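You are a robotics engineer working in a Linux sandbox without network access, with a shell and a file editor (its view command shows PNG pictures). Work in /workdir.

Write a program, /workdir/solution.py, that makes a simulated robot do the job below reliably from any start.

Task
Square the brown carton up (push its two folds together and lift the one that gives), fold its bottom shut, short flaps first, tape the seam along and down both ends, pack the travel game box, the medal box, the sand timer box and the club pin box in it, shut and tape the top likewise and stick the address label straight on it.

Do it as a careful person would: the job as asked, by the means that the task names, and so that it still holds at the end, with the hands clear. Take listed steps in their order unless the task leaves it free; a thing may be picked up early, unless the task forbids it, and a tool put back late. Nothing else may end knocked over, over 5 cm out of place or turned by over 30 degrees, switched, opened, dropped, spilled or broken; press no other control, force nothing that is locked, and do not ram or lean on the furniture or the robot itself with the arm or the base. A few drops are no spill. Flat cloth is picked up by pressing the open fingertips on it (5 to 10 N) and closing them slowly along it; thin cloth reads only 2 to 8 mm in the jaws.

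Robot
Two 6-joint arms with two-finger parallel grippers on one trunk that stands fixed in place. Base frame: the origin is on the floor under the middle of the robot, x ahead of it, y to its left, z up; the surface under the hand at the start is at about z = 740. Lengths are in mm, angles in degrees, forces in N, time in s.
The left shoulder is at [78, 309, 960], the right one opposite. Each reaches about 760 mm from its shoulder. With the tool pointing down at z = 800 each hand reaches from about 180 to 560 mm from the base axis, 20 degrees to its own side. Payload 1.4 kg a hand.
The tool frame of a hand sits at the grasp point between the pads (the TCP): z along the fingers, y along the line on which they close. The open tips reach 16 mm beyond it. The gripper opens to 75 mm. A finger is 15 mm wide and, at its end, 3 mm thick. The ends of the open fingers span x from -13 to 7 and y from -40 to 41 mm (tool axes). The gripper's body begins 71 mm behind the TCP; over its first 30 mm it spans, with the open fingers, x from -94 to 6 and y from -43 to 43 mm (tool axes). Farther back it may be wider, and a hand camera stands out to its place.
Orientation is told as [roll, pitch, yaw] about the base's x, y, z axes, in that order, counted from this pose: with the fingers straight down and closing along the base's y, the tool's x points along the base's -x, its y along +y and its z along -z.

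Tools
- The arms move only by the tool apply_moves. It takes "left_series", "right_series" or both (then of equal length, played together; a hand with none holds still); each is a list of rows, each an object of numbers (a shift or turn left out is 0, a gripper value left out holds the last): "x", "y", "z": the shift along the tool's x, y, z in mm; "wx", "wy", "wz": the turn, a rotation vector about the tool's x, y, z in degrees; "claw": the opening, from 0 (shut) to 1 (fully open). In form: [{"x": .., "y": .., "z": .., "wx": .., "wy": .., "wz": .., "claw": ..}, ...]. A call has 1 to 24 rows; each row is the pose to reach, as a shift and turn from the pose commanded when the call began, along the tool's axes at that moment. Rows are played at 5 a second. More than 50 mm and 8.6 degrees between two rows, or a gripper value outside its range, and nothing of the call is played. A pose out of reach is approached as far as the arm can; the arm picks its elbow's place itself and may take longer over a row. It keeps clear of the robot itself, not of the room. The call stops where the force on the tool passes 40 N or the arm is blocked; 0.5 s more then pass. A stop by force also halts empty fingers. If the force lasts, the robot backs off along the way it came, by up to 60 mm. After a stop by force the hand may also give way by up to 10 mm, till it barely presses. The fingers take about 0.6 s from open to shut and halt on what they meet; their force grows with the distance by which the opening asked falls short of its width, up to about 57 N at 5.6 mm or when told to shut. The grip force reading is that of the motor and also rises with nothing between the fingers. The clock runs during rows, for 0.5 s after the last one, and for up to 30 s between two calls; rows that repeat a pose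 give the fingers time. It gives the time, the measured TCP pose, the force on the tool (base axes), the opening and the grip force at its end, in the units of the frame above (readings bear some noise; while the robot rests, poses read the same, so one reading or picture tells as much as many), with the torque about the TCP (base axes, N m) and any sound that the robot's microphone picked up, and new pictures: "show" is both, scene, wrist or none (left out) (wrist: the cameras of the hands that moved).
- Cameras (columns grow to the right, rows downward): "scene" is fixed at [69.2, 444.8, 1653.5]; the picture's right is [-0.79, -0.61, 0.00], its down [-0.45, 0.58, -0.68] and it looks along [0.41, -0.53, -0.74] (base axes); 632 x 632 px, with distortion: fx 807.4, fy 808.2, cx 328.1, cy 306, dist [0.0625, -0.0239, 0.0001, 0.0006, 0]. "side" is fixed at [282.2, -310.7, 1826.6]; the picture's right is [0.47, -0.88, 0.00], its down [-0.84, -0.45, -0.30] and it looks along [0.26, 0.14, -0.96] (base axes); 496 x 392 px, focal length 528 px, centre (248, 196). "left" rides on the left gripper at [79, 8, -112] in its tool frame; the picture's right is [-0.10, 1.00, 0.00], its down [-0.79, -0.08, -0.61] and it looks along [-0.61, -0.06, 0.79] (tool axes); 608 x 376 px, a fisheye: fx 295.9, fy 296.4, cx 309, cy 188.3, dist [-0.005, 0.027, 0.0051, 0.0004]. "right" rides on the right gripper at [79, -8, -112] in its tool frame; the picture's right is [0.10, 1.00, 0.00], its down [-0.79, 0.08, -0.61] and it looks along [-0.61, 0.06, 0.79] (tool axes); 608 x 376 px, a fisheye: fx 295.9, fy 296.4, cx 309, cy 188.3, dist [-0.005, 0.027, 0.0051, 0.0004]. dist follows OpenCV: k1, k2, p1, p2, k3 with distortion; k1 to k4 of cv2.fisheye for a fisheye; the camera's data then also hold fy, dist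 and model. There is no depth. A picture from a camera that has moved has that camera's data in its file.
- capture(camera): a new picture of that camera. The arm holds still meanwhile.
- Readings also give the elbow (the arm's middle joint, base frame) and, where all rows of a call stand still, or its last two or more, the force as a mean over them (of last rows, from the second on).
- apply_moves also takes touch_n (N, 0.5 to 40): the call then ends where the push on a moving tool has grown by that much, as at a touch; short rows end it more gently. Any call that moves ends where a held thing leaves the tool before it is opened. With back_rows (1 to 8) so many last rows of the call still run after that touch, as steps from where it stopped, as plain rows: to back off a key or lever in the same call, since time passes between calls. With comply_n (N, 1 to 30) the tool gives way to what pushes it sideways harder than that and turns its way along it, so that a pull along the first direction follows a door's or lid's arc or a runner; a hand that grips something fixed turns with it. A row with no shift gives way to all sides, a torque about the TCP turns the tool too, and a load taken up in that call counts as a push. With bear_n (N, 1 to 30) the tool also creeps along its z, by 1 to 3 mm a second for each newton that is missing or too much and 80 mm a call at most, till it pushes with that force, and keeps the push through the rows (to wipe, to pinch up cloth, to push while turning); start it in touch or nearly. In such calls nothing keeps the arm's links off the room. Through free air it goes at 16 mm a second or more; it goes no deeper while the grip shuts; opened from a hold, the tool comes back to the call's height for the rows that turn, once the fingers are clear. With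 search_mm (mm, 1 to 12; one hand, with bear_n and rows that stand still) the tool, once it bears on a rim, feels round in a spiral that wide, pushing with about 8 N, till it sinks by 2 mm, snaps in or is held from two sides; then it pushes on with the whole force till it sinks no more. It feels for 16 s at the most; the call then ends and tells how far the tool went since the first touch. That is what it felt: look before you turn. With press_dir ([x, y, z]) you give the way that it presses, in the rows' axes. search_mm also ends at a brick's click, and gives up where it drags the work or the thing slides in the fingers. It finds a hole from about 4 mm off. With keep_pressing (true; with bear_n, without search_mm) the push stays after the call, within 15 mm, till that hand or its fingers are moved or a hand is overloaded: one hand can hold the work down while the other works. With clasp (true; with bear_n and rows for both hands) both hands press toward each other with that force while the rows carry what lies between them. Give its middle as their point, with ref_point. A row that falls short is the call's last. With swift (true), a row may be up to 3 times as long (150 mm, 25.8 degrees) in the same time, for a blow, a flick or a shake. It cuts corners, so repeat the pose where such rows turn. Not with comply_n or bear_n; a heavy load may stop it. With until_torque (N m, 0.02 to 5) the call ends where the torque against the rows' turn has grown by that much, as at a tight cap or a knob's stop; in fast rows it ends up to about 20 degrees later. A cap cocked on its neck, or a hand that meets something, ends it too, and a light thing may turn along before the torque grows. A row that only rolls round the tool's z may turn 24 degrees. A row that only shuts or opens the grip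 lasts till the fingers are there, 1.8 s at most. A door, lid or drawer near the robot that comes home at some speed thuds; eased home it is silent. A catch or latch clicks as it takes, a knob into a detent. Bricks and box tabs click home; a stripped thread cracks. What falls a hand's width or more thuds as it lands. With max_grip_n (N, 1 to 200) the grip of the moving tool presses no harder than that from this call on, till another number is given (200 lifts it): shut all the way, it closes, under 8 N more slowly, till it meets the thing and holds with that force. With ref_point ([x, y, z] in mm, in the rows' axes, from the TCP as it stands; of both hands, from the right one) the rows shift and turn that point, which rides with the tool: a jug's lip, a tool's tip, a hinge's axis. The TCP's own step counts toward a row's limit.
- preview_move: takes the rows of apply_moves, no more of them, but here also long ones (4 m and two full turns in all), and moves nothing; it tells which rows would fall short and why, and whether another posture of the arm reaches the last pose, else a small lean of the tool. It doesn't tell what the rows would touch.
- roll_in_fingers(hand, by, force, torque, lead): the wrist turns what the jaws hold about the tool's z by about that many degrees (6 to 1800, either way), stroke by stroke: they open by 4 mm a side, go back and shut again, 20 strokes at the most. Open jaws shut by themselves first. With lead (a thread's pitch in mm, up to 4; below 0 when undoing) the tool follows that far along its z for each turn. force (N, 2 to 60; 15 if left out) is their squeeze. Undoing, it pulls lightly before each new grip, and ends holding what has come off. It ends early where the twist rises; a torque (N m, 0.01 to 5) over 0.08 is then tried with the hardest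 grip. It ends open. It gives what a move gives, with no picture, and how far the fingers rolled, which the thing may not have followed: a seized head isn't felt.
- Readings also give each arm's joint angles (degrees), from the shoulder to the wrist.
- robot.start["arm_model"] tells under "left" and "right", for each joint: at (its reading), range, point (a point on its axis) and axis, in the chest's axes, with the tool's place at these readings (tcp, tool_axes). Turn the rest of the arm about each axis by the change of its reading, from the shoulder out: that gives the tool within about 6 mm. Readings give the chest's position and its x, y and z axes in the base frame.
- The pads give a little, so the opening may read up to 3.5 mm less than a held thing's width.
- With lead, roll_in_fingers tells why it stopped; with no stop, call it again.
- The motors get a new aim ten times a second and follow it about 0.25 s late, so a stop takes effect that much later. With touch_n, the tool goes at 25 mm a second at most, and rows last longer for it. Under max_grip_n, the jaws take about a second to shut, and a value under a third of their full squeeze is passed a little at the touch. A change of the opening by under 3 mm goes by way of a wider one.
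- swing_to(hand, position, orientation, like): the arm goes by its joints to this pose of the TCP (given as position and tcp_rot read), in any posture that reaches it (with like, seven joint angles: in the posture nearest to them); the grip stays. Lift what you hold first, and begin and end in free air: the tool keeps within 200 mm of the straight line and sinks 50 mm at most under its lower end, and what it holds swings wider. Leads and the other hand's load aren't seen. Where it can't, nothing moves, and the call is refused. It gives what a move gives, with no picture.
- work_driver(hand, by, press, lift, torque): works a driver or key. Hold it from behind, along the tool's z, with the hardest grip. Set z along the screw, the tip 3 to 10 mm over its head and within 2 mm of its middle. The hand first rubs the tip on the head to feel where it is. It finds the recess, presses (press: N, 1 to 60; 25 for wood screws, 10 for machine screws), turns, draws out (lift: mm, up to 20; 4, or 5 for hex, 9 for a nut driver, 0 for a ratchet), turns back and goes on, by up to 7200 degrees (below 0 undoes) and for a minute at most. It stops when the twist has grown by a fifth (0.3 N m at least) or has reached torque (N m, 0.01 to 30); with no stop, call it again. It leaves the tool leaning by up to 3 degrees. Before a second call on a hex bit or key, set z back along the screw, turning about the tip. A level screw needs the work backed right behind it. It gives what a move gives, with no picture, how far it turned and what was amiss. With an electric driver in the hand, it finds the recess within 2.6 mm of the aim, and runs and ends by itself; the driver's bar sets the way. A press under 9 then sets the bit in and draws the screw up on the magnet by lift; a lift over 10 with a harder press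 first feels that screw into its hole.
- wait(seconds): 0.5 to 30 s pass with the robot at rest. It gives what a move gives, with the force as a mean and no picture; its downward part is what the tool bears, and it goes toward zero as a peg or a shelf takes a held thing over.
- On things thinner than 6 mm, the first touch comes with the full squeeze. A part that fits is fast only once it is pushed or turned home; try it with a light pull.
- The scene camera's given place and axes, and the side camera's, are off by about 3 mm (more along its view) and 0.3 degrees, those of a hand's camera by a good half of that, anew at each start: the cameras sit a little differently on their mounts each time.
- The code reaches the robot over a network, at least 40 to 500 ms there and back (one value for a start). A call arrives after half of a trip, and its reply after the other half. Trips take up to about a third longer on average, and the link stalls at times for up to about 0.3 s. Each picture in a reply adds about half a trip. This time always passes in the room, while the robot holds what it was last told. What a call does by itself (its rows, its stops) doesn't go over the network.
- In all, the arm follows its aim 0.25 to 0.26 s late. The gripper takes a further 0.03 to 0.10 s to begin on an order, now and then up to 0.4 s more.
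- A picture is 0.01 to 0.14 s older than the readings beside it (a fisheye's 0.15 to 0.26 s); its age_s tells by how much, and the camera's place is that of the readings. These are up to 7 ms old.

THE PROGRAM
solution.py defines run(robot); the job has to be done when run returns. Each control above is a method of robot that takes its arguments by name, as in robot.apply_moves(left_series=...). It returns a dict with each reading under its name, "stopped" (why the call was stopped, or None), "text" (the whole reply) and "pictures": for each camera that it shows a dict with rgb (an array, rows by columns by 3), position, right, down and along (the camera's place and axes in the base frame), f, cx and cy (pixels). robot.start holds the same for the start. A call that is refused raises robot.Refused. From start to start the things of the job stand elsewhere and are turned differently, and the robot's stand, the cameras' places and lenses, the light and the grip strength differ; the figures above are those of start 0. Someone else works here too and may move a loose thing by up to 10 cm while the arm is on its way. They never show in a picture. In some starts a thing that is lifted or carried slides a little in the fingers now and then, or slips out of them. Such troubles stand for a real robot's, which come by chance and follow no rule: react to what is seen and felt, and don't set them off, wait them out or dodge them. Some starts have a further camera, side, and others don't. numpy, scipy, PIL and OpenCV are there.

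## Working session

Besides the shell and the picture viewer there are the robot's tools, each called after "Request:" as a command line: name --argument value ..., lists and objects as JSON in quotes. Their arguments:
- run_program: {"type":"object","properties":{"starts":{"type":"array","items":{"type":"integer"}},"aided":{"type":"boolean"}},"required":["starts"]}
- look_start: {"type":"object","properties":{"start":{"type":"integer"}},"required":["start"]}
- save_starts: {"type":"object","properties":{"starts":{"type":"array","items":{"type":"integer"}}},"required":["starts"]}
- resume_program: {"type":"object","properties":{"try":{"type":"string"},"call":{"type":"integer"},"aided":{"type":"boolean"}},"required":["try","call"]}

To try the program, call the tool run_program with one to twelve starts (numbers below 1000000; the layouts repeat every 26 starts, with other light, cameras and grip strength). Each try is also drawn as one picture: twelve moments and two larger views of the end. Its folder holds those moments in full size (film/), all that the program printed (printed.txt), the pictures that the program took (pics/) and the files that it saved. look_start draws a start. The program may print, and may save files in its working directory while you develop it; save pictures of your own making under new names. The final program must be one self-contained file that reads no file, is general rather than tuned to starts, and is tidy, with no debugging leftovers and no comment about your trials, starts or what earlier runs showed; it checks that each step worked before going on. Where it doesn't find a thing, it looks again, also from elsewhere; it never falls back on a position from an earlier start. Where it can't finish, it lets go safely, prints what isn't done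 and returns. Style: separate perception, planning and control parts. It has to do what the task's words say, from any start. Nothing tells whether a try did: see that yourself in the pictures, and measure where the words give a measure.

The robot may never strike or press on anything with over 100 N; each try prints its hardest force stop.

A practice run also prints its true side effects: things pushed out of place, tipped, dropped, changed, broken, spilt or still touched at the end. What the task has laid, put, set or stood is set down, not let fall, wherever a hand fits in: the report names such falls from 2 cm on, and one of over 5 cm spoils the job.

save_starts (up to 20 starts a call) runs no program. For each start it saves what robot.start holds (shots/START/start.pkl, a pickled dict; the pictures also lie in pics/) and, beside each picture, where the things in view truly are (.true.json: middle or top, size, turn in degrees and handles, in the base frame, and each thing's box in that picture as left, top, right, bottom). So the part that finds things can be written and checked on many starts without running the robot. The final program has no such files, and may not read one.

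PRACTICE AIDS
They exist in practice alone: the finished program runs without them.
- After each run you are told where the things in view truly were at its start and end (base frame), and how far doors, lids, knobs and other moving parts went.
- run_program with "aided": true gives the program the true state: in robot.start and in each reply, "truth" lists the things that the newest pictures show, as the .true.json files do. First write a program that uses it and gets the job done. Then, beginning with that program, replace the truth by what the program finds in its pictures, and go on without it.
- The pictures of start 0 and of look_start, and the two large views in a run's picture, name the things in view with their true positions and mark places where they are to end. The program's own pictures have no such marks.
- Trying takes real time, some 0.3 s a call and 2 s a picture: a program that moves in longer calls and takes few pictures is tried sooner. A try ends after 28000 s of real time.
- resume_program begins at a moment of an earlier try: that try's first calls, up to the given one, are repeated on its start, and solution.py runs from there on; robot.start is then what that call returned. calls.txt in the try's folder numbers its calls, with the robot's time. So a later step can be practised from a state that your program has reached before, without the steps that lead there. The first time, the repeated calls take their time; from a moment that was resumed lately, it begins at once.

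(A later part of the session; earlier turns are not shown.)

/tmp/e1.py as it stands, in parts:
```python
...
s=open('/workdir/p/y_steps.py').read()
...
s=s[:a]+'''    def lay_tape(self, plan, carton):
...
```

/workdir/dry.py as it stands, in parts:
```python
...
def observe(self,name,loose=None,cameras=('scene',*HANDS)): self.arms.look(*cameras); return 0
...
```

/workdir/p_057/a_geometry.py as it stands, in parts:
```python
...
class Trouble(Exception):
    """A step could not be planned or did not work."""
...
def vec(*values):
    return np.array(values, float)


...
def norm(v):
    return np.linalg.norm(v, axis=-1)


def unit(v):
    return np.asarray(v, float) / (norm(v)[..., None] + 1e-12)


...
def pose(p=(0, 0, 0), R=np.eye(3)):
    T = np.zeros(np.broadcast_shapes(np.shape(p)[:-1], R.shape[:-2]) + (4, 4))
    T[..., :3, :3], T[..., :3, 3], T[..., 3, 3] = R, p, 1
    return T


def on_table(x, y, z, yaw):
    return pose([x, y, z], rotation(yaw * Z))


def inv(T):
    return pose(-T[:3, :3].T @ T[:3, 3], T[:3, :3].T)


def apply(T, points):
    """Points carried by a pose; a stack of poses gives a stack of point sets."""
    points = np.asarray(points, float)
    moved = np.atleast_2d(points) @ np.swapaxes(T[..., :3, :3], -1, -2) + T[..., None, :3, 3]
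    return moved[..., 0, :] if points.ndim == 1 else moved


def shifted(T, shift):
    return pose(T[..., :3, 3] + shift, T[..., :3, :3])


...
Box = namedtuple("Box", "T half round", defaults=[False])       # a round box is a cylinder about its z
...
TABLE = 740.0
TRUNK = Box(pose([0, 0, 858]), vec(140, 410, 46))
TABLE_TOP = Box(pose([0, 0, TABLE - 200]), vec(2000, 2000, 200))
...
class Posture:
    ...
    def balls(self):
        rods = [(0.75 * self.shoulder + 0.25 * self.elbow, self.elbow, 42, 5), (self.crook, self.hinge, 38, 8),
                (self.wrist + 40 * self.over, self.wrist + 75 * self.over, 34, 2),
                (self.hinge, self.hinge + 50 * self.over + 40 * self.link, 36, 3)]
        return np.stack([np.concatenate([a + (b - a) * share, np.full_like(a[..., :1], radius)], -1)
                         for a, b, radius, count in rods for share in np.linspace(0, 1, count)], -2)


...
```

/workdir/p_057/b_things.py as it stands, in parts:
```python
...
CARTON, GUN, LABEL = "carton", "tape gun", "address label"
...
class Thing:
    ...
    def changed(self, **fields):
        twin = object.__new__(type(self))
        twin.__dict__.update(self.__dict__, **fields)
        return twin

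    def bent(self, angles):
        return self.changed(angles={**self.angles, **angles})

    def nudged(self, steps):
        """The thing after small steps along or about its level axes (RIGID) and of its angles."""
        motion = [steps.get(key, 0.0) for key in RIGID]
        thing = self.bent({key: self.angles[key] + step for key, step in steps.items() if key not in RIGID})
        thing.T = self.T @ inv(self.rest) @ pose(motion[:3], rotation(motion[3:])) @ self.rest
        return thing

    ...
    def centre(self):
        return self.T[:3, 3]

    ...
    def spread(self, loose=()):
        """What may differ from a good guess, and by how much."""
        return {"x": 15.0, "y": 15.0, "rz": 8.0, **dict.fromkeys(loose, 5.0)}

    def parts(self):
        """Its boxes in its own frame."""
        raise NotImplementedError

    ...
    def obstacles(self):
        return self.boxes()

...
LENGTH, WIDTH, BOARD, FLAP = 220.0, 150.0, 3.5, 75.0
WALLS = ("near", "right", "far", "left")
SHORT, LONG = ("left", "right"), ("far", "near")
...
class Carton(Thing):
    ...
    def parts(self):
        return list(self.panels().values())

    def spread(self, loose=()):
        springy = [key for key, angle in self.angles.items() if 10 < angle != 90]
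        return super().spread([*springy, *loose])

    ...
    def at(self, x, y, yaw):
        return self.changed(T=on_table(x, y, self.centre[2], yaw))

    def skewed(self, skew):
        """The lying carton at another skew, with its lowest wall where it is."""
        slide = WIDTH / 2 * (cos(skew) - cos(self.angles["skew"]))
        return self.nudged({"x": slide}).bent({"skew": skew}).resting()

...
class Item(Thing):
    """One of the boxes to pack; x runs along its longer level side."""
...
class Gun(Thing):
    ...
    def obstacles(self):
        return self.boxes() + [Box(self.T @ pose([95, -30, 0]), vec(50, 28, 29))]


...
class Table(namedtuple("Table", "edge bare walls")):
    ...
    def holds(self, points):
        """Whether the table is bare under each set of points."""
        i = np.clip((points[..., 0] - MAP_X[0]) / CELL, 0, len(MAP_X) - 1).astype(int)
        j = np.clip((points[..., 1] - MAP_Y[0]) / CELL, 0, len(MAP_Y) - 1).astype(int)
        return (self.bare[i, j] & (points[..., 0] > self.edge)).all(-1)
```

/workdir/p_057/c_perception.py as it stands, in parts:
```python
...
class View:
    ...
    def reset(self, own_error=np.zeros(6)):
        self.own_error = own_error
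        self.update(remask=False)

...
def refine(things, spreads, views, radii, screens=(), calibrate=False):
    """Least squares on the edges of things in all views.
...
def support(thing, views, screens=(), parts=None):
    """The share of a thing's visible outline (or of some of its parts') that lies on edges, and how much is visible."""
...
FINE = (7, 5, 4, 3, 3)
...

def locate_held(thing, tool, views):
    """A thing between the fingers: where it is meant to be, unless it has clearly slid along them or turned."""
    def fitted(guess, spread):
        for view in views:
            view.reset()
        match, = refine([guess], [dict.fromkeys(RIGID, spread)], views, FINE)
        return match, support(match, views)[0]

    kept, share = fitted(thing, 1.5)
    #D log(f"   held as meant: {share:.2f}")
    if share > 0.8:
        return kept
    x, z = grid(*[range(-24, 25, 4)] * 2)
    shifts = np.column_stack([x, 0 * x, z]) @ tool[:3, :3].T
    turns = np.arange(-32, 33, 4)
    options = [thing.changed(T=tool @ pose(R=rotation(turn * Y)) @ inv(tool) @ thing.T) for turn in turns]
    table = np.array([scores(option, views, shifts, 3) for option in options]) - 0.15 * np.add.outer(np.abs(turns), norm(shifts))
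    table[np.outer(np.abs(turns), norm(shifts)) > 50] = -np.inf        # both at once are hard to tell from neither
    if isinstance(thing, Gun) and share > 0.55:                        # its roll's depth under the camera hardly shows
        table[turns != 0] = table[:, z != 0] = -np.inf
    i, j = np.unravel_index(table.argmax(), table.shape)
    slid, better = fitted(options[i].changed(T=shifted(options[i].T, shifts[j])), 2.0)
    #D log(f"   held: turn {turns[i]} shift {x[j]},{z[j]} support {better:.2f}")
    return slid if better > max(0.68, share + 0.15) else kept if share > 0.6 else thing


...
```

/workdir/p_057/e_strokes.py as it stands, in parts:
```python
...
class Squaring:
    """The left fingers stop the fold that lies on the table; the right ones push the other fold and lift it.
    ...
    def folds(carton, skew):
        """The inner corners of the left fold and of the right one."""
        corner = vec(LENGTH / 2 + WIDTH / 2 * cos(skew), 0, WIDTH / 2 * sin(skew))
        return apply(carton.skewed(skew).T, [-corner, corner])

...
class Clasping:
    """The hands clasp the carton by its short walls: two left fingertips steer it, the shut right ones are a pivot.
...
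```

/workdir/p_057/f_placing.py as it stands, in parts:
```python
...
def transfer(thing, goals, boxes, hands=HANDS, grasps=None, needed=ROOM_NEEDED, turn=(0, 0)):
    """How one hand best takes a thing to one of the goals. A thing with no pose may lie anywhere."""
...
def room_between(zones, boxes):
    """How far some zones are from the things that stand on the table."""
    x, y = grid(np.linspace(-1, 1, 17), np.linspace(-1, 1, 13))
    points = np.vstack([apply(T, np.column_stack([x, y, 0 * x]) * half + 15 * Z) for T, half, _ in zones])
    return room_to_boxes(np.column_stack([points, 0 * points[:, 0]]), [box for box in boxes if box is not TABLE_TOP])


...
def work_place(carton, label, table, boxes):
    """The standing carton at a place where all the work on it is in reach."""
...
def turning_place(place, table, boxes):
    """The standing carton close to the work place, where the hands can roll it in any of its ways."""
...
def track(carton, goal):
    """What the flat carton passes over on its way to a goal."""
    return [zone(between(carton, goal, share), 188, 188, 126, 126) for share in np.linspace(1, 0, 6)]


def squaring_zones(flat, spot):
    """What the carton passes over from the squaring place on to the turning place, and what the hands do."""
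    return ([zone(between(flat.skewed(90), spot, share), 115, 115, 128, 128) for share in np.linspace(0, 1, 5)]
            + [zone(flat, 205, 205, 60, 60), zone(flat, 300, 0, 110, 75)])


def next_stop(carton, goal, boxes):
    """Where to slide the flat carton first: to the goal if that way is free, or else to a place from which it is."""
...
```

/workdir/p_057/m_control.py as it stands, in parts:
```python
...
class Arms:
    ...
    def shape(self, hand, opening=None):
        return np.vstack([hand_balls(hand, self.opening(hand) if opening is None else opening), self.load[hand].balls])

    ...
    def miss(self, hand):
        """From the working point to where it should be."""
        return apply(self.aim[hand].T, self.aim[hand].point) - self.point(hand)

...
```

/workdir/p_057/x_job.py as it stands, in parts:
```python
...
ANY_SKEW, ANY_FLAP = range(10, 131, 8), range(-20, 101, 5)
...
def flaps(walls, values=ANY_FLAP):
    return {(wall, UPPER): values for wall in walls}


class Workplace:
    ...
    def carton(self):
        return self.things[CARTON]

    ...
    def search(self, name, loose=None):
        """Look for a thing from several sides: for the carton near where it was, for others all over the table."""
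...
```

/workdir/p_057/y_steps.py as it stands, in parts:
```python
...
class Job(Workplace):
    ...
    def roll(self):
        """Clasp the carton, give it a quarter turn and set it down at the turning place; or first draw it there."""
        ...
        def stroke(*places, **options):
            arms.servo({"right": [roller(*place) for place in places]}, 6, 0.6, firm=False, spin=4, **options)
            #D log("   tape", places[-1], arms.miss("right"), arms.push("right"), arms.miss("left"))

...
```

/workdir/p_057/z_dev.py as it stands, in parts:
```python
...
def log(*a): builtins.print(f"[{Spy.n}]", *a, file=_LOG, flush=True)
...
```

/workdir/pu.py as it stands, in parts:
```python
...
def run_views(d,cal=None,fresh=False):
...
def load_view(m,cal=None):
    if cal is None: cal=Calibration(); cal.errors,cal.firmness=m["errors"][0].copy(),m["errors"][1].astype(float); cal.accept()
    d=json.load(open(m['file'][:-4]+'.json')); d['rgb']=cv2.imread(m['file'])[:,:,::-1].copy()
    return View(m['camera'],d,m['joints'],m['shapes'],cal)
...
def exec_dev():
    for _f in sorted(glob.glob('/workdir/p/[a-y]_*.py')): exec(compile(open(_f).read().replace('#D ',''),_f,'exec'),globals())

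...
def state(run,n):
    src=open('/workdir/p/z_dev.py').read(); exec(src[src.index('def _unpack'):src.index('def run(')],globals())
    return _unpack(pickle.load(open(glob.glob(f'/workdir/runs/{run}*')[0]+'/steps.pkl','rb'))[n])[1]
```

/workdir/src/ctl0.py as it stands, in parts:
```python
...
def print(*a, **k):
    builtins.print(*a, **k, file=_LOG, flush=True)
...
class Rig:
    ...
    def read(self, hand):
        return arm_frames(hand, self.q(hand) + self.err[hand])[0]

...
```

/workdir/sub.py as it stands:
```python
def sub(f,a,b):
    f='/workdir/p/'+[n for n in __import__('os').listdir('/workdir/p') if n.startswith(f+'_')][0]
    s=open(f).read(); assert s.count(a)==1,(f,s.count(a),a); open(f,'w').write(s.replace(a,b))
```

```bash
cd /workdir; cat dry.py; cat sub.py
```

```text
exec(open('/workdir/t_plan.py').read().split("def one(")[0])
import traceback
def log(*a):
    if VERB: print(*a)
def truth_of(n): return ''
class Mock:
    Refused=KeyError
    def __init__(s): s.start=pickle.load(open('/workdir/shots/19/start.pkl','rb')); s.state={**s.start,'stopped':None,'text':'heard rip snap'}; s.n=0; s.t=0; s.pics=0
    def apply_moves(s,**k): s.n+=1; s.t+=.7+.2*len(k.get('left_series') or k['right_series']); return s.state
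    def wait(s,seconds): s.n+=1; s.t+=seconds; return s.state
_play=Arms.play
def play(self,paths,openings=None,**o):
    _play(self,paths,openings,**o); st=self.robot.state
    for h in paths: st[h+'_joint angles']=np.insert(joint_angles(h,self.aim[h].T),2,0)
    for h,w in (openings or {}).items(): st[h+'_width']=max(w,self.robot.between.get(h,0) if w==0 else 0)
Arms.play=play
def look(self,*c,**k): self.robot.pics+=len(c); return []
Arms.look=look; Arms.feel=lambda *a:None
def observe(self,name,loose=None,cameras=('scene',*HANDS)): self.arms.look(*cameras); return 0
shows_label=lambda *a:1; locate=lambda g,*a:g[0]
shows_tape=lambda *a: True
Workplace.observe=observe; Workplace.check_grasp=lambda s,h:None
_pick=Workplace.pick
def pick(self,name,hand,grasp,width,*a,**k):
    self.arms.robot.between={hand:width}; _pick(self,name,hand,grasp,width,*a,**k); self.arms.robot.between={}
    OUT.append(f"{name[:2]}{hand[0].upper()}")
Workplace.pick=pick
_slide=Job.slide
def slide(self,goal): OUT.append('S'+P(self.carton.T)+P(goal.T)); _slide(self,goal)
Job.slide=slide
_lt=Job.lay_tape
Job.lay_tape=lambda s,p,c:(_lt(s,p,c),True)[1]
if os.path.exists('/workdir/dry_patch.py'): exec(open('/workdir/dry_patch.py').read())
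def one(s):
    global OUT
    OUT=[f'{s:2d}']; t0=time.process_time(); r=Mock(); r.between={}; job=Job(r); th,job.table=layout(s)
    job.things={CARTON:th['carton'],GUN:th['gun'],LABEL:th['label'],**{n:th[n] for n in Item.SIZES}}
    for h in HANDS: job.arms.travel(h,Aim(Posture(h,SURVEY[h][0]).tool),UNSEEN,opening=0)
    for name,step in job.steps()[1:]:
        try: step()
        except Exception as e:
            tb=traceback.extract_tb(e.__traceback__)
            OUT.append(f'FAIL [{name}] {e!r} '+'>'.join(f"{f.name}" for f in tb[1:])+f":{tb[-1].lineno}"); break
    print(OUT[0],job.place and P(job.place.T)+P(job.spot.T),*OUT[1:],f'| {r.n} calls {r.pics} pics {r.t:.0f}s cpu {time.process_time()-t0:.0f}',flush=True); return job
VERB=len(sys.argv)>2
if __name__=='__main__':
    for s in eval(sys.argv[1]): one(s)
def sub(f,a,b):
    f='/workdir/p/'+[n for n in __import__('os').listdir('/workdir/p') if n.startswith(f+'_')][0]
    s=open(f).read(); assert s.count(a)==1,(f,s.count(a),a); open(f,'w').write(s.replace(a,b))
```

```bash
cd /workdir; sed -n 260,385p p/e_strokes.py; cat > t_sq2.py <<'E'
from pu import *
exec_dev()
S=state('057_start99',26); th=S['things']; table=S['table']; carton=th[CARTON]
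print(table.edge, {k:(t.centre,round(t.yaw)) for k,t in th.items()})
fixed=[TRUNK,TABLE_TOP]+table.walls+[b for k,t in th.items() if k in (GUN,LABEL) for b in t.obstacles()]
place=work_place(carton,th[LABEL],table,fixed); spot=turning_place(place,table,fixed)
print(place.centre,place.yaw,spot.centre,spot.yaw)
boxes=fixed
for x,y,yaw in [(428,-307,-83),(400,-307,-83),(388,-290,-88),(388,-250,-88),(388,-210,-88),(400,-330,-90)]:
    flat=carton.at(x,y,yaw)
    print(x,y,yaw,Squaring.folds(flat,2)[:,0].min()-table.edge,[round(float(room_between([z],boxes))) for z in squaring_zones(flat,spot)+track(flat,flat)[:1]])
E
OMP_NUM_THREADS=1 timeout 200 python3 t_sq2.py; cat t_plan.py | head -40
```

```text
        way = SIDE[hand] * carton.T[:3, 0]
        aim = touch(carton.centre - (HALF_LENGTH + back) * way, frame @ (self.R[hand] if R is None else R), way)
        return aim.pressing(share * self.FORCE * way + 0.5 * Z * lifted)


class Folding:
    """One hand folds a flap while the other backs the carton from the opposite side.

    One of them, the fork, uses both open fingertips so that the carton cannot swing round. It folds last.
    While nothing else keeps the carton square, only the grip of the pads does.
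    """

    RADIUS = 61.0

    def __init__(self, carton, walls, boxes, floppy=False):
        self.wall = dict(zip(HANDS, walls))
        self.fork, self.torque, self.last = ("left", 290.0, 100) if walls == SHORT else ("right", 430.0, 90)
        self.opening = {self.fork: FULL_OPENING, OTHER[self.fork]: 0.0}
        self.backing_height = {self.fork: 25.0 if carton.angles[self.wall[self.fork], UPPER] < 12 else -12.0, OTHER[self.fork]: -12.0}
        self.style, self.cost, arm = {}, 0.0, ()
        for hand in (self.fork, OTHER[self.fork]):
            def stages(style, *moments):
                return [(self.aim(hand, carton, angle, radius, back=back, style=style),
                         boxes + carton.folded([self.wall[hand]], angle).boxes()) for angle, radius, back in moments]

            inward = carton.flap_point(self.wall[hand], 0, 0)[2]
            tilt, flip = grid(range(30, 76, 5), (-1, 1))
            R = axes(mix(-Z, inward, tilt), y=np.multiply.outer(flip, np.cross(Z, inward)))
            R = R if hand == self.fork else ORIENTATIONS[slant(ORIENTATIONS, inward) < 95]
            cost = np.abs(slant(R, inward) - 42) / 3 + np.abs(slant(R, -Z) - 48) / 3
            ending = stages((R, 0 * R[:, 0]), (self.last, None, 0), (75, None, 0))
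            last = R[choose(hand, ending, cost, self.opening[hand], arm[:1]).index]
            turns = rotation_vector(last.T @ R)
            cost = np.abs(slant(R, inward) - (22 if floppy else 40)) / 2 + norm(turns) / 4
            cost += 60 * (floppy & (slant(R, inward) > PAD_SLANT - 3))
            moments = (0, None, 0), (0, None, 25), (30, None, 0), (55, None, 0), (0, self.backing_height[hand], 0)
            choice = choose(hand, stages((last, turns), *moments), cost, self.opening[hand], arm)
            self.style[hand], arm = (last, turns[choice.index]), [choice.arm[4]] * 4 + [choice.arm[3]]
            self.cost += choice.cost / 2

    def aim(self, hand, carton, angle, radius=None, force=0.0, back=0.0, style=None):
        last, turn = style or self.style[hand]
        R = last @ Rotation.from_rotvec(turn * np.interp(angle, (25, 80), (1, 0)), degrees=True).as_matrix()
        p, _, way = carton.flap_point(self.wall[hand], angle, radius or self.RADIUS)
        return touch(p - back * way, R, way, force)

    def clasp(self, carton, force=0.0, back=0.0):
        return {hand: self.aim(hand, carton, 0, self.backing_height[hand], force, back) for hand in HANDS}

    def aims(self, pusher, carton, angle, share=0.0, back=0.0):
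        force, backer = share * self.torque / self.RADIUS, OTHER[pusher]
        return {pusher: self.aim(pusher, carton, angle, force=force, back=back),
                backer: self.aim(backer, carton, 0, self.backing_height[backer], 0.9 * force * max(0, cos(angle)), back)}


class Creasing:
    """The fingers straddle a short wall, take its flap down and pinch it toward the wall, so that it stays folded."""

    WIDE, NARROW, DEPTH, ABOVE = 64.0, 14.0, 36.0, 64.0

    def __init__(self, carton, wall, boxes):
        self.wall = wall
        options = grid(range(-40, 41, 5), (-1, 1), range(-40, 41, 10))
        about = boxes + [box for name, box in zip(carton.panels(), carton.boxes()) if name not in (wall, (wall, UPPER))]
        stages = [(self.aim(carton, height, self.WIDE, 8, style=options), about) for height in (-self.DEPTH, self.ABOVE)]
        cost = np.abs(options[0]) / 4 + np.abs(options[2]) / 4
        self.hand, choice = cheapest(HANDS, lambda hand: choose(hand, stages, cost, self.WIDE))
        self.style = [option[choice.index] for option in options]

    def aim(self, carton, height, opening, gap=0.0, force=0.0, style=None):
        """The aim with the tips at this height over the hinge and the outer finger this gap from the wall."""
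        lean, flip, aside = style or self.style
        hinge, _, inward = carton.flap_point(self.wall, 0, 0)
        R = turned(inward, lean) @ axes(-Z, y=np.multiply.outer(flip, inward))
        p = hinge + height * Z + (opening / 2 - gap) * inward + np.multiply.outer(aside, carton.T[:3, 1])
        return reach(p, R, force=-force * Z)


class Holding:
    """The left hand keeps the lid down and the carton in its place for taping."""

    OPENING, FORCE = 60.0, 11.5

    def __init__(self, carton, boxes):
        tilt, flip = grid(range(30, 66, 5), (-1, 1))
        R = axes(mix(-Z, carton.T[:3, 0], tilt), y=np.multiply.outer(flip, carton.T[:3, 1]))
        stages = [(self.across(carton, up, R=R), boxes + carton.folded(WALLS, 90).boxes()) for up in (0, 70)]
        self.R = R[choose("left", stages, np.abs(tilt - 47) / 2, self.OPENING).index]

    def across(self, carton, up=0.0, force=0.0, R=None):
        """A fingertip on each long flap, near the end at which the tape arrives last."""
        return touch(lid_point(carton, -75, 0, up), self.R if R is None else R, -Z, force)

    def plan_aside(self, carton, boxes, gun_arm):
        R = ORIENTATIONS[(slant(ORIENTATIONS, -Z) > 25) & (slant(ORIENTATIONS, -Z) < 81)]
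        index, *spots = grid(range(len(R)), (-50, -20, 10), (56,))
        R = R[index.astype(int)]
        stages = [(self.aside(carton, up, style=(R, *spots)), boxes + carton.folded(WALLS, 90).boxes()) for up in (0, 25)]
        q = joint_angles("left", stages[0][0].T)
        crowding, usable = np.zeros(len(q)), joint_margin(q) > MARGIN_NEEDED          # the robot keeps its arms well apart
        crowding[usable] = np.maximum(0, 70 - room_to_balls(Posture("left", q[usable]).balls(), gun_arm[::3]))
        cost = slant(R, -Z) / 10 + np.abs(spots[0] + 20) / 10 + crowding
        i = choose("left", stages, cost, other_arm=[gun_arm], needed=3).index
        #D log("   aside", R[i][:, 2], spots[0][i], round(crowding[i]), LAST[-1])
        self.style = R[i], *[spot[i] for spot in spots]

    def aside(self, carton, up=0.0, force=0.0, style=None):
        """The shut fingertips on the far flap, beside the tape's way."""
        R, along, across = style or self.style
        return touch(lid_point(carton, along, across, up), R, -Z, force)


def roller_aim(carton, grasp, along, up, lean, force=(0.0, 0.0)):
    """The aim that puts the roller of the held gun over the seam. Along and force are counted toward the left.

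    With no lean the gun hangs straight down; with a lean its handle is ahead of the roller.
    """
    way = -carton.T[:3, 0]
    x, y = -mix(Z, way, lean), mix(-way, Z, lean)
    R = np.column_stack([x, y, np.cross(x, y)]) @ grasp[:3, :3]
    return reach(lid_point(carton, -along, 0, up), R, apply(inv(grasp), Gun.ROLLER), force[0] * way + force[1] * Z)


255.0 {'carton': (array([ 428.3, -307.3,  746.1]), -83), 'tape gun': (array([ 508.8, -601. ,  769. ]), 8), 'address label': (array([568.9, -58.4, 814.9]), -21), 'travel game box': (array([455.6,  83.7, 757. ]), 106), 'medal box': (array([388.8, -53.7, 753. ]), 110), 'sand timer box': (array([334.2,  72.2, 757. ]), 144), 'club pin box': (array([307.9, -45.1, 752. ]), 98)}
[ 405.  -220.   865.5] -50.0 [ 390.  -160.   865.5] -90.0
428 -307 -83 150.45973943338794 [-5, -5, -4, -1, 3, 15, 15, -2]
400 -307 -83 122.45973943338794 [15, 12, 8, 5, 3, 15, 15, 15]
388 -290 -88 126.5451875973202 [13, 11, 8, 6, 3, 15, 15, 15]
388 -250 -88 126.5451875973202 [12, 10, 7, 5, 3, 15, 15, 12]
388 -210 -88 126.5451875973202 [9, 9, 6, 7, 3, 15, 15, 13]
400 -330 -90 145.0 [15, 10, 2, 3, 3, 15, 15, 15]
exec(open('t_p1.py').read().split("if __name__")[0])
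L=pickle.load(open('layouts.pkl','rb'))
def layout(s):
    o=L[s]; edge=245 if s==25 else o['tb'][0]
    bare=np.ones((len(MAP_X),len(MAP_Y)),bool); bare[:,MAP_Y>390]=False
    walls=[Box(pose([edge+475+155,-230,TABLE]),vec(155,230,260))]
    things={'carton':Carton(*o['c']),'gun':Gun(o['g']),'label':Label(o['l']),**{n:Item(n,T) for n,T in o['its'].items()}}
    return things,Table(edge,bare,walls)
def P(T): return '(%3.0f,%4.0f,%4.0f)'%(T[0,3],T[1,3],heading(T[:3,0]))
def one(s):
    th,tb=layout(s); out=[f'{s:2d}']; t0=time.process_time()
    def boxes(*wo): return [TRUNK,TABLE_TOP]+tb.walls+[b for n,t in th.items() if n not in wo for b in t.obstacles()]
    try:
        fixed=boxes('carton',*Item.SIZES)
        W=work_place(th['carton'],th['label'],tb,fixed); out.append('W'+P(W.T))
        flat=squaring_place(th['carton'],W,tb,fixed); moved=distance(flat.T,th['carton'].T)>1 or abs(flat.yaw-th['carton'].yaw)>1
        out.append('S'+P(th['carton'].T)+('->'+P(flat.T) if moved else ''))
        keep=squaring_zones(th['carton'],flat,W)+[work_zone(W)]
        for n in Item.SIZES:
            if room_to_boxes(placed(th[n].T,body(th[n])),keep)<0:
                tr=parking(th[n],tb,boxes(n),keep,ARMS); th[n]=th[n].changed(T=tr.path[-1]); out.append(f'park {n[:5]} {tr.hand[0]}{tr.cost:.0f}')
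        if moved: Slide(th['carton'],flat,boxes('carton'))
        th['carton']=W
        g=th['gun']; m=joint_margin(joint_angles('right',g.T@TAPING_GRASP)); out.append(f'gun m{m:.0f}')
        if m<6:
            tr=turning_gun(g,tb,boxes('gun'),[work_zone(W)],ARMS); out.append(f'{P(tr.path[-1])}c{tr.cost:.0f}')
        c=W.folded(WALLS,90,LOWER).resting(); th['carton']=c; packed={}
        for n in Item.SIZES:
            o=n[:5]
            for k in range(4):
                tr,fin=packing(th[n],c,packed,tb,boxes(n,'carton'),ARMS); th[n]=th[n].changed(T=tr.path[-1]); o+=f' {tr.hand[0]}{tr.cost:.0f}'
                if fin: break
            else: o+='!!'
            packed[n]=th[n]; out.append(o)
    except Trouble as e: out.append('FAIL '+str(e))
    print(*out,f'{time.process_time()-t0:.0f}s',flush=True)
if __name__=='__main__':
    for s in eval(sys.argv[1]): one(s)
```

```bash
cd /workdir; for r in 055_start27 055_start42 056_start62 056_start70 056_start75 057_start78 057_start86 057_start84; do echo == $r; grep -E "   tape \((-95|-60|-20|20|60|80|100), 12.5, 0, " runs/$r/log.txt | sed -E 's/.*tape \((-?[0-9]+), 12.5, 0, \(1, -6\)\) (\[[^]]*\]) (\[[^]]*\]).*/\1 \2 \3/' | python3 -c "
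import sys,re
out=''
for l in sys.stdin:
    v=[float(x) for x in re.findall(r'-?\d+\.?\d*',l)]
    if v[0]==-95: out+='\n'
    out+=f'{v[0]:.0f}:z{v[3]:.0f}/f{-v[6]:.1f} '
print(out[1:])"; done
```

```text
== 055_start27
-95:z2/f5.1 -60:z2/f5.4 -20:z2/f5.2 20:z1/f5.0 60:z0/f6.6 100:z0/f5.8 
-95:z7/f6.6 -60:z7/f7.0 -20:z6/f6.2 20:z6/f6.3 60:z6/f7.3 100:z5/f6.0 
== 055_start42
-95:z1/f4.8 -60:z2/f5.1 -20:z2/f4.3 20:z1/f4.8 60:z1/f4.8 100:z0/f4.1 
-95:z4/f4.3 -60:z4/f4.3 -20:z4/f4.4 20:z4/f3.7 60:z4/f4.7 100:z4/f4.4 
== 056_start62
-95:z6/f4.3 -60:z4/f4.7 -20:z5/f5.7 20:z4/f5.9 60:z4/f5.5 100:z6/f5.3 
-95:z7/f5.4 -60:z8/f6.5 -20:z7/f7.3 20:z7/f7.2 60:z7/f7.3 100:z7/f8.2 
== 056_start70
-95:z6/f4.8 -60:z7/f5.5 -20:z6/f6.2 20:z6/f5.7 60:z6/f5.1 100:z17/f2.4 
-95:z5/f5.0 -60:z5/f5.5 -20:z5/f5.4 20:z5/f4.9 60:z5/f5.2 100:z5/f4.9 
-95:z10/f4.3 -60:z10/f5.1 -20:z9/f5.5 20:z10/f6.1 60:z9/f5.4 100:z18/f3.6 
== 056_start75
-95:z3/f4.6 -60:z3/f6.0 -20:z3/f5.8 20:z3/f6.3 60:z2/f5.8 100:z3/f6.2 
-95:z5/f4.3 -60:z4/f5.9 -20:z5/f5.1 20:z4/f6.4 60:z4/f6.8 100:z4/f6.6 
-95:z8/f3.7 -60:z8/f5.1 -20:z7/f5.2 20:z8/f5.4 60:z7/f4.6 100:z7/f6.0 
== 057_start78
-95:z8/f3.9 -60:z8/f5.1 -20:z8/f5.1 20:z8/f5.2 60:z7/f6.4 80:z7/f4.9 100:z9/f4.7 
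== 057_start86
-95:z4/f3.9 -60:z4/f4.8 -20:z4/f4.5 20:z3/f4.6 60:z3/f4.8 80:z3/f6.0 100:z3/f4.8 
-95:z6/f5.4 -60:z6/f5.9 -20:z6/f5.7 20:z5/f5.7 60:z5/f5.5 80:z4/f6.2 100:z4/f6.0 
== 057_start84
-95:z-6/f8.0 -60:z-7/f8.1 -20:z-7/f7.2 20:z-7/f6.5 60:z-7/f8.1 80:z-7/f7.3 100:z-8/f8.4 
```

```bash
cd /workdir; cat > ed4.py <<'E'
from sub import sub
# 1 squaring place
sub('f','''    for i in np.argsort(effort):
        flat = carton.at(carton.centre[0] + dx[i], carton.centre[1] + dy[i], yaw[i])
        if not -104 < flat.yaw < -72 or Squaring.folds(flat, 2)[:, 0].min() < table.edge + 70:
            continue
        if room_between(squaring_zones(flat, spot)[:-1] + track(flat, flat)[:int(effort[i] > 0)], boxes) < 4:
            continue
        with contextlib.suppress(Trouble):
            if Clasping(flat.skewed(90), spot, boxes).cost + Squaring(flat, boxes).cost < (50 if effort[i] else 75):
                Clasping(flat.skewed(90).nudged({"x": 8, "rz": 4}), spot, boxes)          # squaring shifts it a little
                return flat, next_stop(carton, flat, boxes)
''','''    for choosy, i in itertools.product((1, 0), np.argsort(effort)):
        flat = carton.at(carton.centre[0] + dx[i], carton.centre[1] + dy[i], yaw[i])
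        if not -104 < flat.yaw < -72 or Squaring.folds(flat, 2)[:, 0].min() < table.edge + 70:
            continue
        if room_between(squaring_zones(flat, spot)[:-1] + track(flat, flat)[:int(effort[i] > 0)], boxes) < (2 if choosy else -8):
            continue
        with contextlib.suppress(Trouble):
            if Clasping(flat.skewed(90), spot, boxes).cost + Squaring(flat, boxes).cost < (50 if effort[i] and choosy else 75):
                Clasping(flat.skewed(90).nudged({"x": 8 * choosy, "rz": 4 * choosy}), spot, boxes)      # squaring shifts it a little
                return flat, next_stop(carton, flat, boxes)
''')
# 2 lying carton
sub('b','''    def resting(self):
        """The carton level on the table''','''    def nudged(self, steps):
        carton = super().nudged(steps)
        return carton.bent({"skew": max(1.0, carton.angles["skew"])}).resting() if self.lying and "skew" in steps else carton

    def resting(self):
        """The carton level on the table''')
# 3
sub('y','''            if arms.miss("right") @ outward["left"] < 10:
                break
''','''            if arms.miss("left") @ outward["left"] > 20:
                raise Trouble("the left fingers have slid over the fold")
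            if arms.miss("right") @ outward["left"] < 10:
                break
''')
# 4
sub('y','''        stroke((-100, 24, 0, (1, 0)), (-95, 12.5, 0, (1, 0)), (-95, 12.5, 0, (1, -6)), rest=1)
        for along in (-60, -20, 20):
            stroke((along, 12.5, 0, (1, -6)))
''','''        stroke((-106, 24, 0), (-102, 16, 0), rest=1)
        stroke((-102, 12.5, 0, (0, -2.5)), rest=1)
        stroke((-102, 12.5, 0, (0, -6.5)), rest=1)
        up = 12.5                                            # the roller's height over the lid, as it is felt
        for along in (-90, -60, -20, 20):
            up = np.clip(up - 0.6 * arms.miss("right")[2], 2, 18)
            stroke((along, up, 0, (1, -6)))
''')
sub('y','''        stroke((60, 12.5, 0, (1, -6)))''','''        stroke((60, up, 0, (1, -6)))''')
sub('y','''        stroke((80, 12.5, 0, (1, -6)))
        stroke((100, 12.5, 0, (1, -6)))''','''        stroke((80, up, 0, (1, -6)))
        stroke((100, up, 0, (1, -6)))''')
# 5
sub('y','''        self.observe(CARTON, flaps(LONG, range(60, 101, 4)))
        if min(map(self.flap, LONG)) < 78:''','''        self.observe(CARTON)
        if min(map(self.flap, LONG)) < 78 or arms.miss("left")[2] < -14:''')
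sub('y','''        self.rolls = self.seams = 0''','''        self.seams = 0''')
sub('y','''        self.rolls += self.carton.lying != start.lying
''','')
sub('y','''            if self.rolls < rolls:
                self.roll()
        if self.rolls < rolls:''','''            if self.carton.rolls < rolls:
                self.roll()
        if self.carton.rolls < rolls:''')
sub('y','''            unsure = {} if self.seams else {"skew": ANY_SKEW}
            self.search(CARTON, {**unsure, **({} if self.carton.lying or self.seams == 2 else flaps(WALLS))})''','''            open_on_top = not self.carton.lying and self.seams <= self.carton.rolls // 2
            self.search(CARTON, {**({} if self.seams else {"skew": ANY_SKEW}), **(flaps(WALLS) if open_on_top else {})})''')
sub('b','''        self.lying = True
        self.T''','''        self.lying, self.rolls = True, 0
        self.T''')
sub('b','''self.changed(lying=False).bent''','''self.changed(lying=False, rolls=self.rolls + 1).bent''')
sub('b','''self.changed(lying=True).bent''','''self.changed(lying=True, rolls=self.rolls + 1).bent''')
sub('c','''np.sum(gain > 0.28) >= np.sum''','''np.sum(gain > 0.28) > np.sum''')
# 6
sub('e','''OPENING, FORCE = 60.0, 11.5''','''OPENING, FORCE = 60.0, 10.3''')
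# 7
sub('b','''    def parts(self):
        return [Box(pose(), self.size / 2)]
''','''    def parts(self):
        return [Box(pose(), self.size / 2)]

    def settled(self):
        """The item level on what its lowest edge rests on."""
        return self.changed(T=on_table(*self.centre[:2], self.centre[2] - self.rise + self.size[2] / 2, self.yaw))
''')
sub('b','''    @property
    def flat(self):''','''    def holds(self, thing):
        """Whether a thing's middle is within the walls of the standing carton."""
        return np.all(np.abs(apply(inv(self.T), thing.centre)[:2]) < [LENGTH / 2, WIDTH / 2])

    @property
    def flat(self):''')
sub('y','''            inside = np.all(np.abs(apply(inv(self.carton.T), item.centre)[:2]) < [LENGTH / 2, WIDTH / 2])
''','')
sub('y','''                if not inside or name in self.lost:''','''                if not self.carton.holds(item) or name in self.lost:''')
sub('y','''            if self.observe(name, cameras=("scene", "side", transfer.hand)) < 60:
                break
''','''            self.things[name] = self.things[name].settled()
            with contextlib.suppress(Trouble):               # the walls may hide it
                self.observe(name, cameras=("scene", "side", transfer.hand))
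            if self.carton.holds(self.things[name]):
                break
''')
E
python3 ed4.py; grep -n "def room_to_boxes" -A22 p/a_geometry.py; grep -h "   hold " runs/05[567]_*/log.txt | cut -c1-80
```

```text
143:def room_to_boxes(balls, boxes, far=80.0):
144-    """For each set of balls, its least distance to the boxes, up to far."""
145-    room = np.full(balls.shape[:-2], far)
146-    centres, radii = balls[..., :3].astype(np.float32), balls[..., 3].astype(np.float32)
147-    flat = centres.reshape(-1, 3)
148-    low, high = flat.min(0) - far - radii.max(), flat.max(0) + far + radii.max()
149-    for T, half, _ in boxes:
150-        extent = np.abs(T[:3, :3]) @ half
151-        if np.any(T[:3, 3] - extent > high) or np.any(T[:3, 3] + extent < low):
152-            continue
153-        R = T[:3, :3].astype(np.float32)
154-        a, b, c = np.abs(R.T @ flat.T - np.float32(T[:3, 3] @ R)[:, None]) - np.float32(half)[:, None]
155-        outside = np.sqrt(np.maximum(a, 0) ** 2 + np.maximum(b, 0) ** 2 + np.maximum(c, 0) ** 2)
156-        signed = outside + np.minimum(np.maximum(np.maximum(a, b), c), 0)
157-        room = np.minimum(room, (signed.reshape(radii.shape) - radii).min(-1))
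158-    return room
159-
160-
161-def room_to_balls(balls, others, far=80.0):
162-    """For each set of balls, its least distance to some other balls, up to far."""
163-    flat = balls.reshape(-1, 4)
164-    reach = far + flat[:, 3].max() + others[:, 3:]
165-    near = others[np.all((others[:, :3] > flat[:, :3].min(0) - reach) & (others[:, :3] < flat[:, :3].max(0) + reach), 1)]
[275]    hold [ 1.  -0.7  1.9] [  0.2  -0.1 -10.8]
[732]    hold [ 0.3 -0.6  3.5] [  0.   -0.1 -11. ]
[325]    hold [ 1.2 -1.4  2.8] [ -0.1   0.3 -10.6]
[309]    hold [ 1.8 -2.1  2.8] [  0.7  -0.6 -11.1]
[343]    hold [ 2.8 -1.6  2. ] [  1.2  -1.2 -12.3]
[292]    hold [ 0.6 -0.6  2.9] [  0.1  -0.2 -11. ]
[779]    hold [ 2.6 -0.6  5.8] [  0.5  -0.3 -11.1]
[538]    hold [ 1.7 -0.1  2. ] [ -0.2   0.8 -10.5]
[1017]    hold [ 0.8 -0.6  2.8] [  0.5  -0.5 -11.7]
[381]    hold [ 0.8 -0.2  0.2] [ -0.1   1.  -10.1]
[411]    hold [0.8 0.8 0.7] [-0.4  1.3 -9.9]
[495]    hold [1.9 0.4 1.3] [  2.1  -1.7 -12.5]
[1049]    hold [0.2 0.3 4.1] [  0.2  -0.1 -11.6]
[367]    hold [2.1 1.4 2.4] [  0.7  -0.1 -11.6]
[876]    hold [1.3 0.5 3.4] [  0.4   0.1 -11. ]
[960]    hold [2.1 2.1 4.9] [  3.1  -3.  -14.4]
[479]    hold [ 2.6 -2.4  3.9] [  1.1  -0.7 -11.4]
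[559]    hold [ 2.4 -0.5  4.4] [  2.9  -2.7 -13.6]
[585]    hold [2.5 0.4 3.6] [  1.8  -1.3 -12. ]
[624]    hold [ 3.7 -2.8  3.9] [  3.3  -3.3 -13.9]
[650]    hold [ 5.2 -3.3  3.6] [  3.7  -3.8 -14.4]
[358]    hold [ 3.3 -2.   3. ] [  0.6  -0.4 -11.2]
[282]    hold [-1.6 -0.6 -0.1] [  0.2  -0.8 -12. ]
[816]    hold [ 0.7 -0.7  2.4] [  1.   -1.4 -12.5]
```

```bash
cd /workdir; cat > ed4.py <<'E'
from sub import sub
sub('a','''    room = np.full(balls.shape[:-2], far)
    centres''','''    room = np.full(balls.shape[:-2], far)
    if not balls.size:
        return room
    centres''')
sub('c','''def locate_held(thing, tool, views):''','''def locate_close(thing, views, screens):
    """A thing as a hand's camera has it from close by, at any height. That takes out what is left of the arm's errors."""
    def fitted(farther):
        for view in views:
            view.reset()
        guess = thing.changed(T=shifted(thing.T, farther * unit(thing.centre - views[0].eye)))
        match, = refine([guess], [{**thing.spread(), "z": 8.0}], views, FINE, screens)
        share, visible = support(match, views, screens)
        return (share - 0.002 * abs(match.centre[2] - thing.centre[2])) * (visible > 25), match

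    share, match = max(map(fitted, (0, -10, 10, -20, 20)), key=lambda pair: pair[0])
    #D log(f"   close {share:.2f}", match.centre - thing.centre)
    return match if share > 0.72 and abs(match.centre[2] - thing.centre[2]) < 20 else thing


def locate_held(thing, tool, views):''')
E
python3 ed4.py; cat t_h2.py; grep -nE "pick miss" -B4 runs/057_start84/log.txt | cut -c1-200 | head -30
```

```text
import re,glob,numpy as np
np.set_printoptions(precision=0,suppress=True)
for r in sorted(glob.glob('runs/05[5-7]_start*')):
    L=open(r+'/log.txt').read().replace('array','').split('\n'); out=[]
    for i,l in enumerate(L):
        m=re.search(r"truth \['\[(.*?)\] \S+'\] seen \(\(\[(.*?)\]\), \(\[(.*?)\]",l)
        if m:
            t,s,d=[np.array([float(x) for x in g.split(',')]) for g in m.groups()]
            if t[1]>-400 and t[2]<1000 and abs(t[2]-815)>8: out.append(f"{l[1:l.index(']')]}:{'L' if t[2]<850 else 'R'}{(s-t)[0]:.0f},{(s-t)[1]:.0f},{(s-t)[2]:.0f}"+(f"(s{d[0]:.0f},{d[2]:.0f})" if np.abs(d[:3]).max()>4 else ''))
    print(r[5:],' '.join(out))
12-[26] place (array([ 405., -220.]), -50) (array([ 405., -175.]), -95) (array([ 450.2, -252. ]), -100) (array([ 450.2, -252. ]), -100)
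13-[29]    locate 1.3 [533.4  18.2 757. ] 85.5 support 0.96/62 tint 0.50 {}
14-[29]    truth ['[531.0, 16.0, 757.0] -95.0']
15-[29]    learnt [533.8  18.1 757. ] 85.5 0.96 []
16:[31]    pick miss [ 0.3 -1.1  2.2]
--
25-[47]    learnt [359.5 301.2 757. ] 60.2 1.00 []
26-[52]    locate 1.3 [443.4  55.5 753. ] 101.9 support 0.76/31 tint 0.64 {}
27-[52]    truth ['[450.0, 52.0, 753.0] -78.0']
28-[52]    learnt [443.3  55.6 753. ] 101.8 0.76 []
29:[57]    pick miss [0.1 0.7 0.1]
--
37-[77] place (array([ 405., -220.]), -50) (array([ 405., -175.]), -95) (array([ 449.9, -252.5]), -100) (array([ 449.9, -252.5]), -100)
38-[81]    locate 1.3 [443.3  53.7 753. ] 102.3 support 0.84/37 tint 0.70 {}
39-[81]    truth ['[449.0, 52.0, 753.0] -78.0']
40-[81]    learnt [443.3  53.5 753. ] 102.3 0.80 []
41:[85]    pick miss [ 1.2 -0.9  2.9]
--
172-[326] == 5 tape the bottom t=580
173-[329]    locate 1.3 [ 510.7 -557.5  769. ] 4.5 support 0.88/96 tint 0.67 {}
174-[329]    truth []
175-[329]    learnt [ 511.5 -558.2  769. ] 4.4 0.82 []
176:[332]    pick miss [-0.8 -0.3 -0.8]
--
190-[361]    locate 1.3 [ 405.7 -222.4  865.5] -50.3 support 0.92/274 tint 1.00 {'skew': 88, 'near': 92, 'right': 97, 'far': 89, 'left': 87}
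191-[361]    truth [ 401. -223.  866.] -51.0 fbf90 ftf1 kbf90 ktf0 kw93 lbf98 ltf0 lw87 rbf98
192-[364]    locate 1.3 [ 469.6 -565.2  769. ] 34.9 support 0.87/99 tint 0.67 {}
193-[364]    truth []
194:[367]    pick miss [ 1.2  0.6 -0. ]
--
```

```bash
cd /workdir; cat > t_cz.py <<'E'
from pu import *
import re
for r in sys.argv[1:]:
    L=open(glob.glob(f'runs/{r}*')[0]+'/log.txt').read().replace('array','').split('\n'); M=run_views(r); out=[]
    for i,l in enumerate(L):
        if 'pick miss' not in l: continue
        j=max(k for k in range(i) if 'learnt' in L[k] or 'locate' in L[k]); 
        m=re.match(r"\[(\d+)\]\s+(?:learnt|locate \S+) \[(.*?)\] (\S+)",L[j]); n=int(m[1]); c=vec(*map(float,m[2].split())); yaw=float(m[3])
        if abs(c[2]-769)<1: continue
        mm=[x for x in M if x['n']==n][0]; later=[x for x in M if x['n']>n][0]
        mm=dict(mm,errors=later['errors'])
        v=load_view(mm); best=None
        names=[k for k,s in Item.SIZES.items() if abs(TABLE+s[2]/2-c[2])<0.6]
        name=min(names,key=lambda k:norm(vec(*mm['truth'][k]['centre'])-c) if k in mm['truth'] else 1e3)
        it=Item(name,on_table(*c,yaw)); t0=time.time(); s0=support(it,[v])[0]; f=locate_close(it,[v],[])
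        w=[x for x in L[i+1:i+3] if 'width' in x]
        out.append(f"{n}{mm['camera'][0]} {name[:3]} {s0:.2f}>{support(f,[v])[0]:.2f} d={(f.centre-c).round()}")
    print(r); print('\n'.join('   '+o for o in out),flush=True)
E
export OMP_NUM_THREADS=1; (timeout 500 python3 t_cz.py 057_start84 057_start86 055_start27 > o0.txt 2>&1 & timeout 500 python3 t_cz.py 055_start42 056_start62 056_start70 056_start75 > o1.txt 2>&1; wait); cat o0.txt o1.txt; python3 t_h2.py | grep -E "84|86|27|42|62|70|75"
```

```text
057_start84
   29r tra 0.99>0.99 d=[-0. -0.  0.]
   52l med 0.82>1.00 d=[  2.  -4. -14.]
   81l med 0.84>1.00 d=[  2.  -3. -12.]
   497l tra 0.61>0.99 d=[  0.   6. -10.]
   519r tra 1.00>1.00 d=[-0. -0.  0.]
   547l med 0.80>1.00 d=[ -1.  -5. -12.]
   576l med 0.90>1.00 d=[ -1.  -4. -11.]
   598r med 1.00>1.00 d=[ 0. -0.  0.]
   626l san 0.71>1.00 d=[ -0.   6. -11.]
   646r san 1.00>1.00 d=[-0. -0.  1.]
057_start86
   29l tra 0.98>0.99 d=[ 0.  0. -1.]
   422l tra 1.00>1.00 d=[ 0.  0. -1.]
   442r tra 0.99>1.00 d=[ 0.  0. -3.]
   470l med 0.89>1.00 d=[ 1. -1. -3.]
   491r med 0.99>0.97 d=[-0.  1. -2.]
   520l san 1.00>1.00 d=[ 0. -0. -1.]
   543r san 0.98>0.97 d=[ 0. -0. -1.]
   570l clu 0.74>0.75 d=[  3.  -2. -11.]
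   591r clu 0.97>1.00 d=[-1.  0. -4.]
055_start27
   28l tra 1.00>1.00 d=[ 0. -0. -1.]
   419l tra 0.99>1.00 d=[ 0.  0. -2.]
   439r tra 0.98>0.97 d=[ 0.  0. -1.]
   467l med 0.73>0.97 d=[-0.  2. -4.]
   485r med 1.00>1.00 d=[ 0.  0. -0.]
   514l san 1.00>1.00 d=[-0. -0. -0.]
   536r san 1.00>1.00 d=[-0. -0.  0.]
   561r clu 1.00>1.00 d=[-0. -0.  0.]
055_start42
   28l tra 0.75>1.00 d=[-1. -5. -8.]
   47l san 0.90>1.00 d=[ 0. -1. -4.]
   438l tra 0.75>1.00 d=[-0.  0. -4.]
   458r tra 0.79>0.99 d=[-0.  1. -4.]
   486l med 0.82>1.00 d=[ 1. -1. -4.]
   505r med 0.88>1.00 d=[ 1.  2. -5.]
   533l san 0.90>1.00 d=[ 1. -0. -3.]
   551r san 0.90>1.00 d=[ 1.  0. -3.]
   581r clu 1.00>1.00 d=[ 1.  0. -3.]
056_start62
   29l tra 1.00>1.00 d=[ 0.  0. -0.]
   49r med 1.00>1.00 d=[ 0.  0. -0.]
   68l clu 1.00>1.00 d=[ 0. -0. -0.]
   691l tra 0.91>1.00 d=[ 0. -0. -3.]
   714r tra 1.00>1.00 d=[-0.  0. -3.]
   743l med 0.96>1.00 d=[ 2. -0. -3.]
   765r med 1.00>1.00 d=[ 0. -0. -2.]
   793l san 0.78>0.82 d=[ 0.  1. -2.]
   814r san 1.00>1.00 d=[-0.  0. -1.]
   841r clu 1.00>0.98 d=[-0.  0. -0.]
056_start70
   29r tra 1.00>1.00 d=[ 0.  0. -0.]
   48l med 1.00>0.99 d=[ 1. -0. -1.]
   67l san 1.00>1.00 d=[ 0. -0.  0.]
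   88l clu 1.00>1.00 d=[ 0. -0. -1.]
   649r tra 0.87>1.00 d=[0. 0. 1.]
   667l tra 1.00>1.00 d=[-0. -0. -1.]
   689r tra 0.99>1.00 d=[-0. -0. -0.]
   716l med 0.99>0.99 d=[ 1.  0. -2.]
   739r med 0.98>0.97 d=[-0.  0. -1.]
   766l san 0.86>1.00 d=[ 1.  0. -3.]
   788r san 1.00>1.00 d=[ 0.  0. -0.]
   816l clu 1.00>1.00 d=[ 0. -0. -0.]
   838r clu 1.00>1.00 d=[ 0. -0.  0.]
056_start75
   29l tra 0.67>1.00 d=[ -3.  -8. -10.]
   49l med 0.70>1.00 d=[ 2.  4. -7.]
   68l clu 0.80>1.00 d=[ 2. -0. -6.]
   503l tra 0.65>0.99 d=[-2. -1. -5.]
   526r tra 1.00>1.00 d=[-0.  0.  0.]
   554l med 0.63>1.00 d=[ 5. -2. -7.]
   575r med 1.00>1.00 d=[0. 0. 0.]
   601l san 0.67>1.00 d=[ 1.  1. -6.]
   639l san 0.97>1.00 d=[-2. -1. -3.]
   659r san 0.83>0.82 d=[-0. -0.  0.]
   686l clu 0.79>1.00 d=[ 1. -1. -5.]
   709r clu 1.00>1.00 d=[-0. -0.  0.]
055_start27 34:L4,-0,-1 427:L6,-1,2 451:R6,0,0 473:L5,-2,-0 498:R4,2,0 522:L4,-3,0 546:R5,1,-4 573:R6,1,-4
055_start42 36:L-1,5,-5(s5,-10) 55:L0,3,0 446:L-7,2,-0 470:R-12,-2,0 492:L-8,2,-3 517:R-13,-0,-0 539:L-6,0,-2 563:R-12,-3,-1 594:R-11,-3,-1
056_start62 37:L7,-2,0 55:L6,-1,2 76:L5,-1,1 700:L5,-1,1 726:R5,-2,-1 752:L3,-2,1 777:R5,-2,-0 802:L5,-0,-16(s-4,-20) 826:R5,-2,-3 853:R4,-2,-1
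056_start70 35:L-2,-0,3 55:L-8,3,-4 76:L-9,6,-1 94:L-6,1,-0 676:L-5,3,2 701:R-1,3,-1 725:L-6,5,1 751:R0,2,-1(s-5,-11) 775:L-5,1,4 799:R1,2,-2 825:L-6,0,-0 849:R1,2,-4
056_start75 38:L-8,6,-5(s9,-8) 57:L-9,8,-3 74:L-11,10,-5(s5,-4) 511:L-8,6,-1 538:R0,5,-3 562:L-7,4,2 586:R-3,8,9(s-0,12) 610:L-5,8,-5(s4,-8) 671:R-3,9,-4 695:L-7,6,-0 720:R-3,8,3
057_start84 37:L3,-4,4(s-1,5) 89:L-7,5,-6 504:L-2,3,-9(s7,-15) 530:R6,2,-1 585:L-3,0,-10(s4,-11) 610:R8,1,-0 633:L-3,2,-14(s6,-15) 656:R6,2,-3
057_start86 36:L14,-6,-0 429:L2,-4,-2 454:R-5,-7,1 477:L5,-6,-3 504:R-6,-6,0 528:L1,-3,0 553:R-3,-8,-2 578:L4,-7,-3(s8,-4) 604:R-7,-7,2
```

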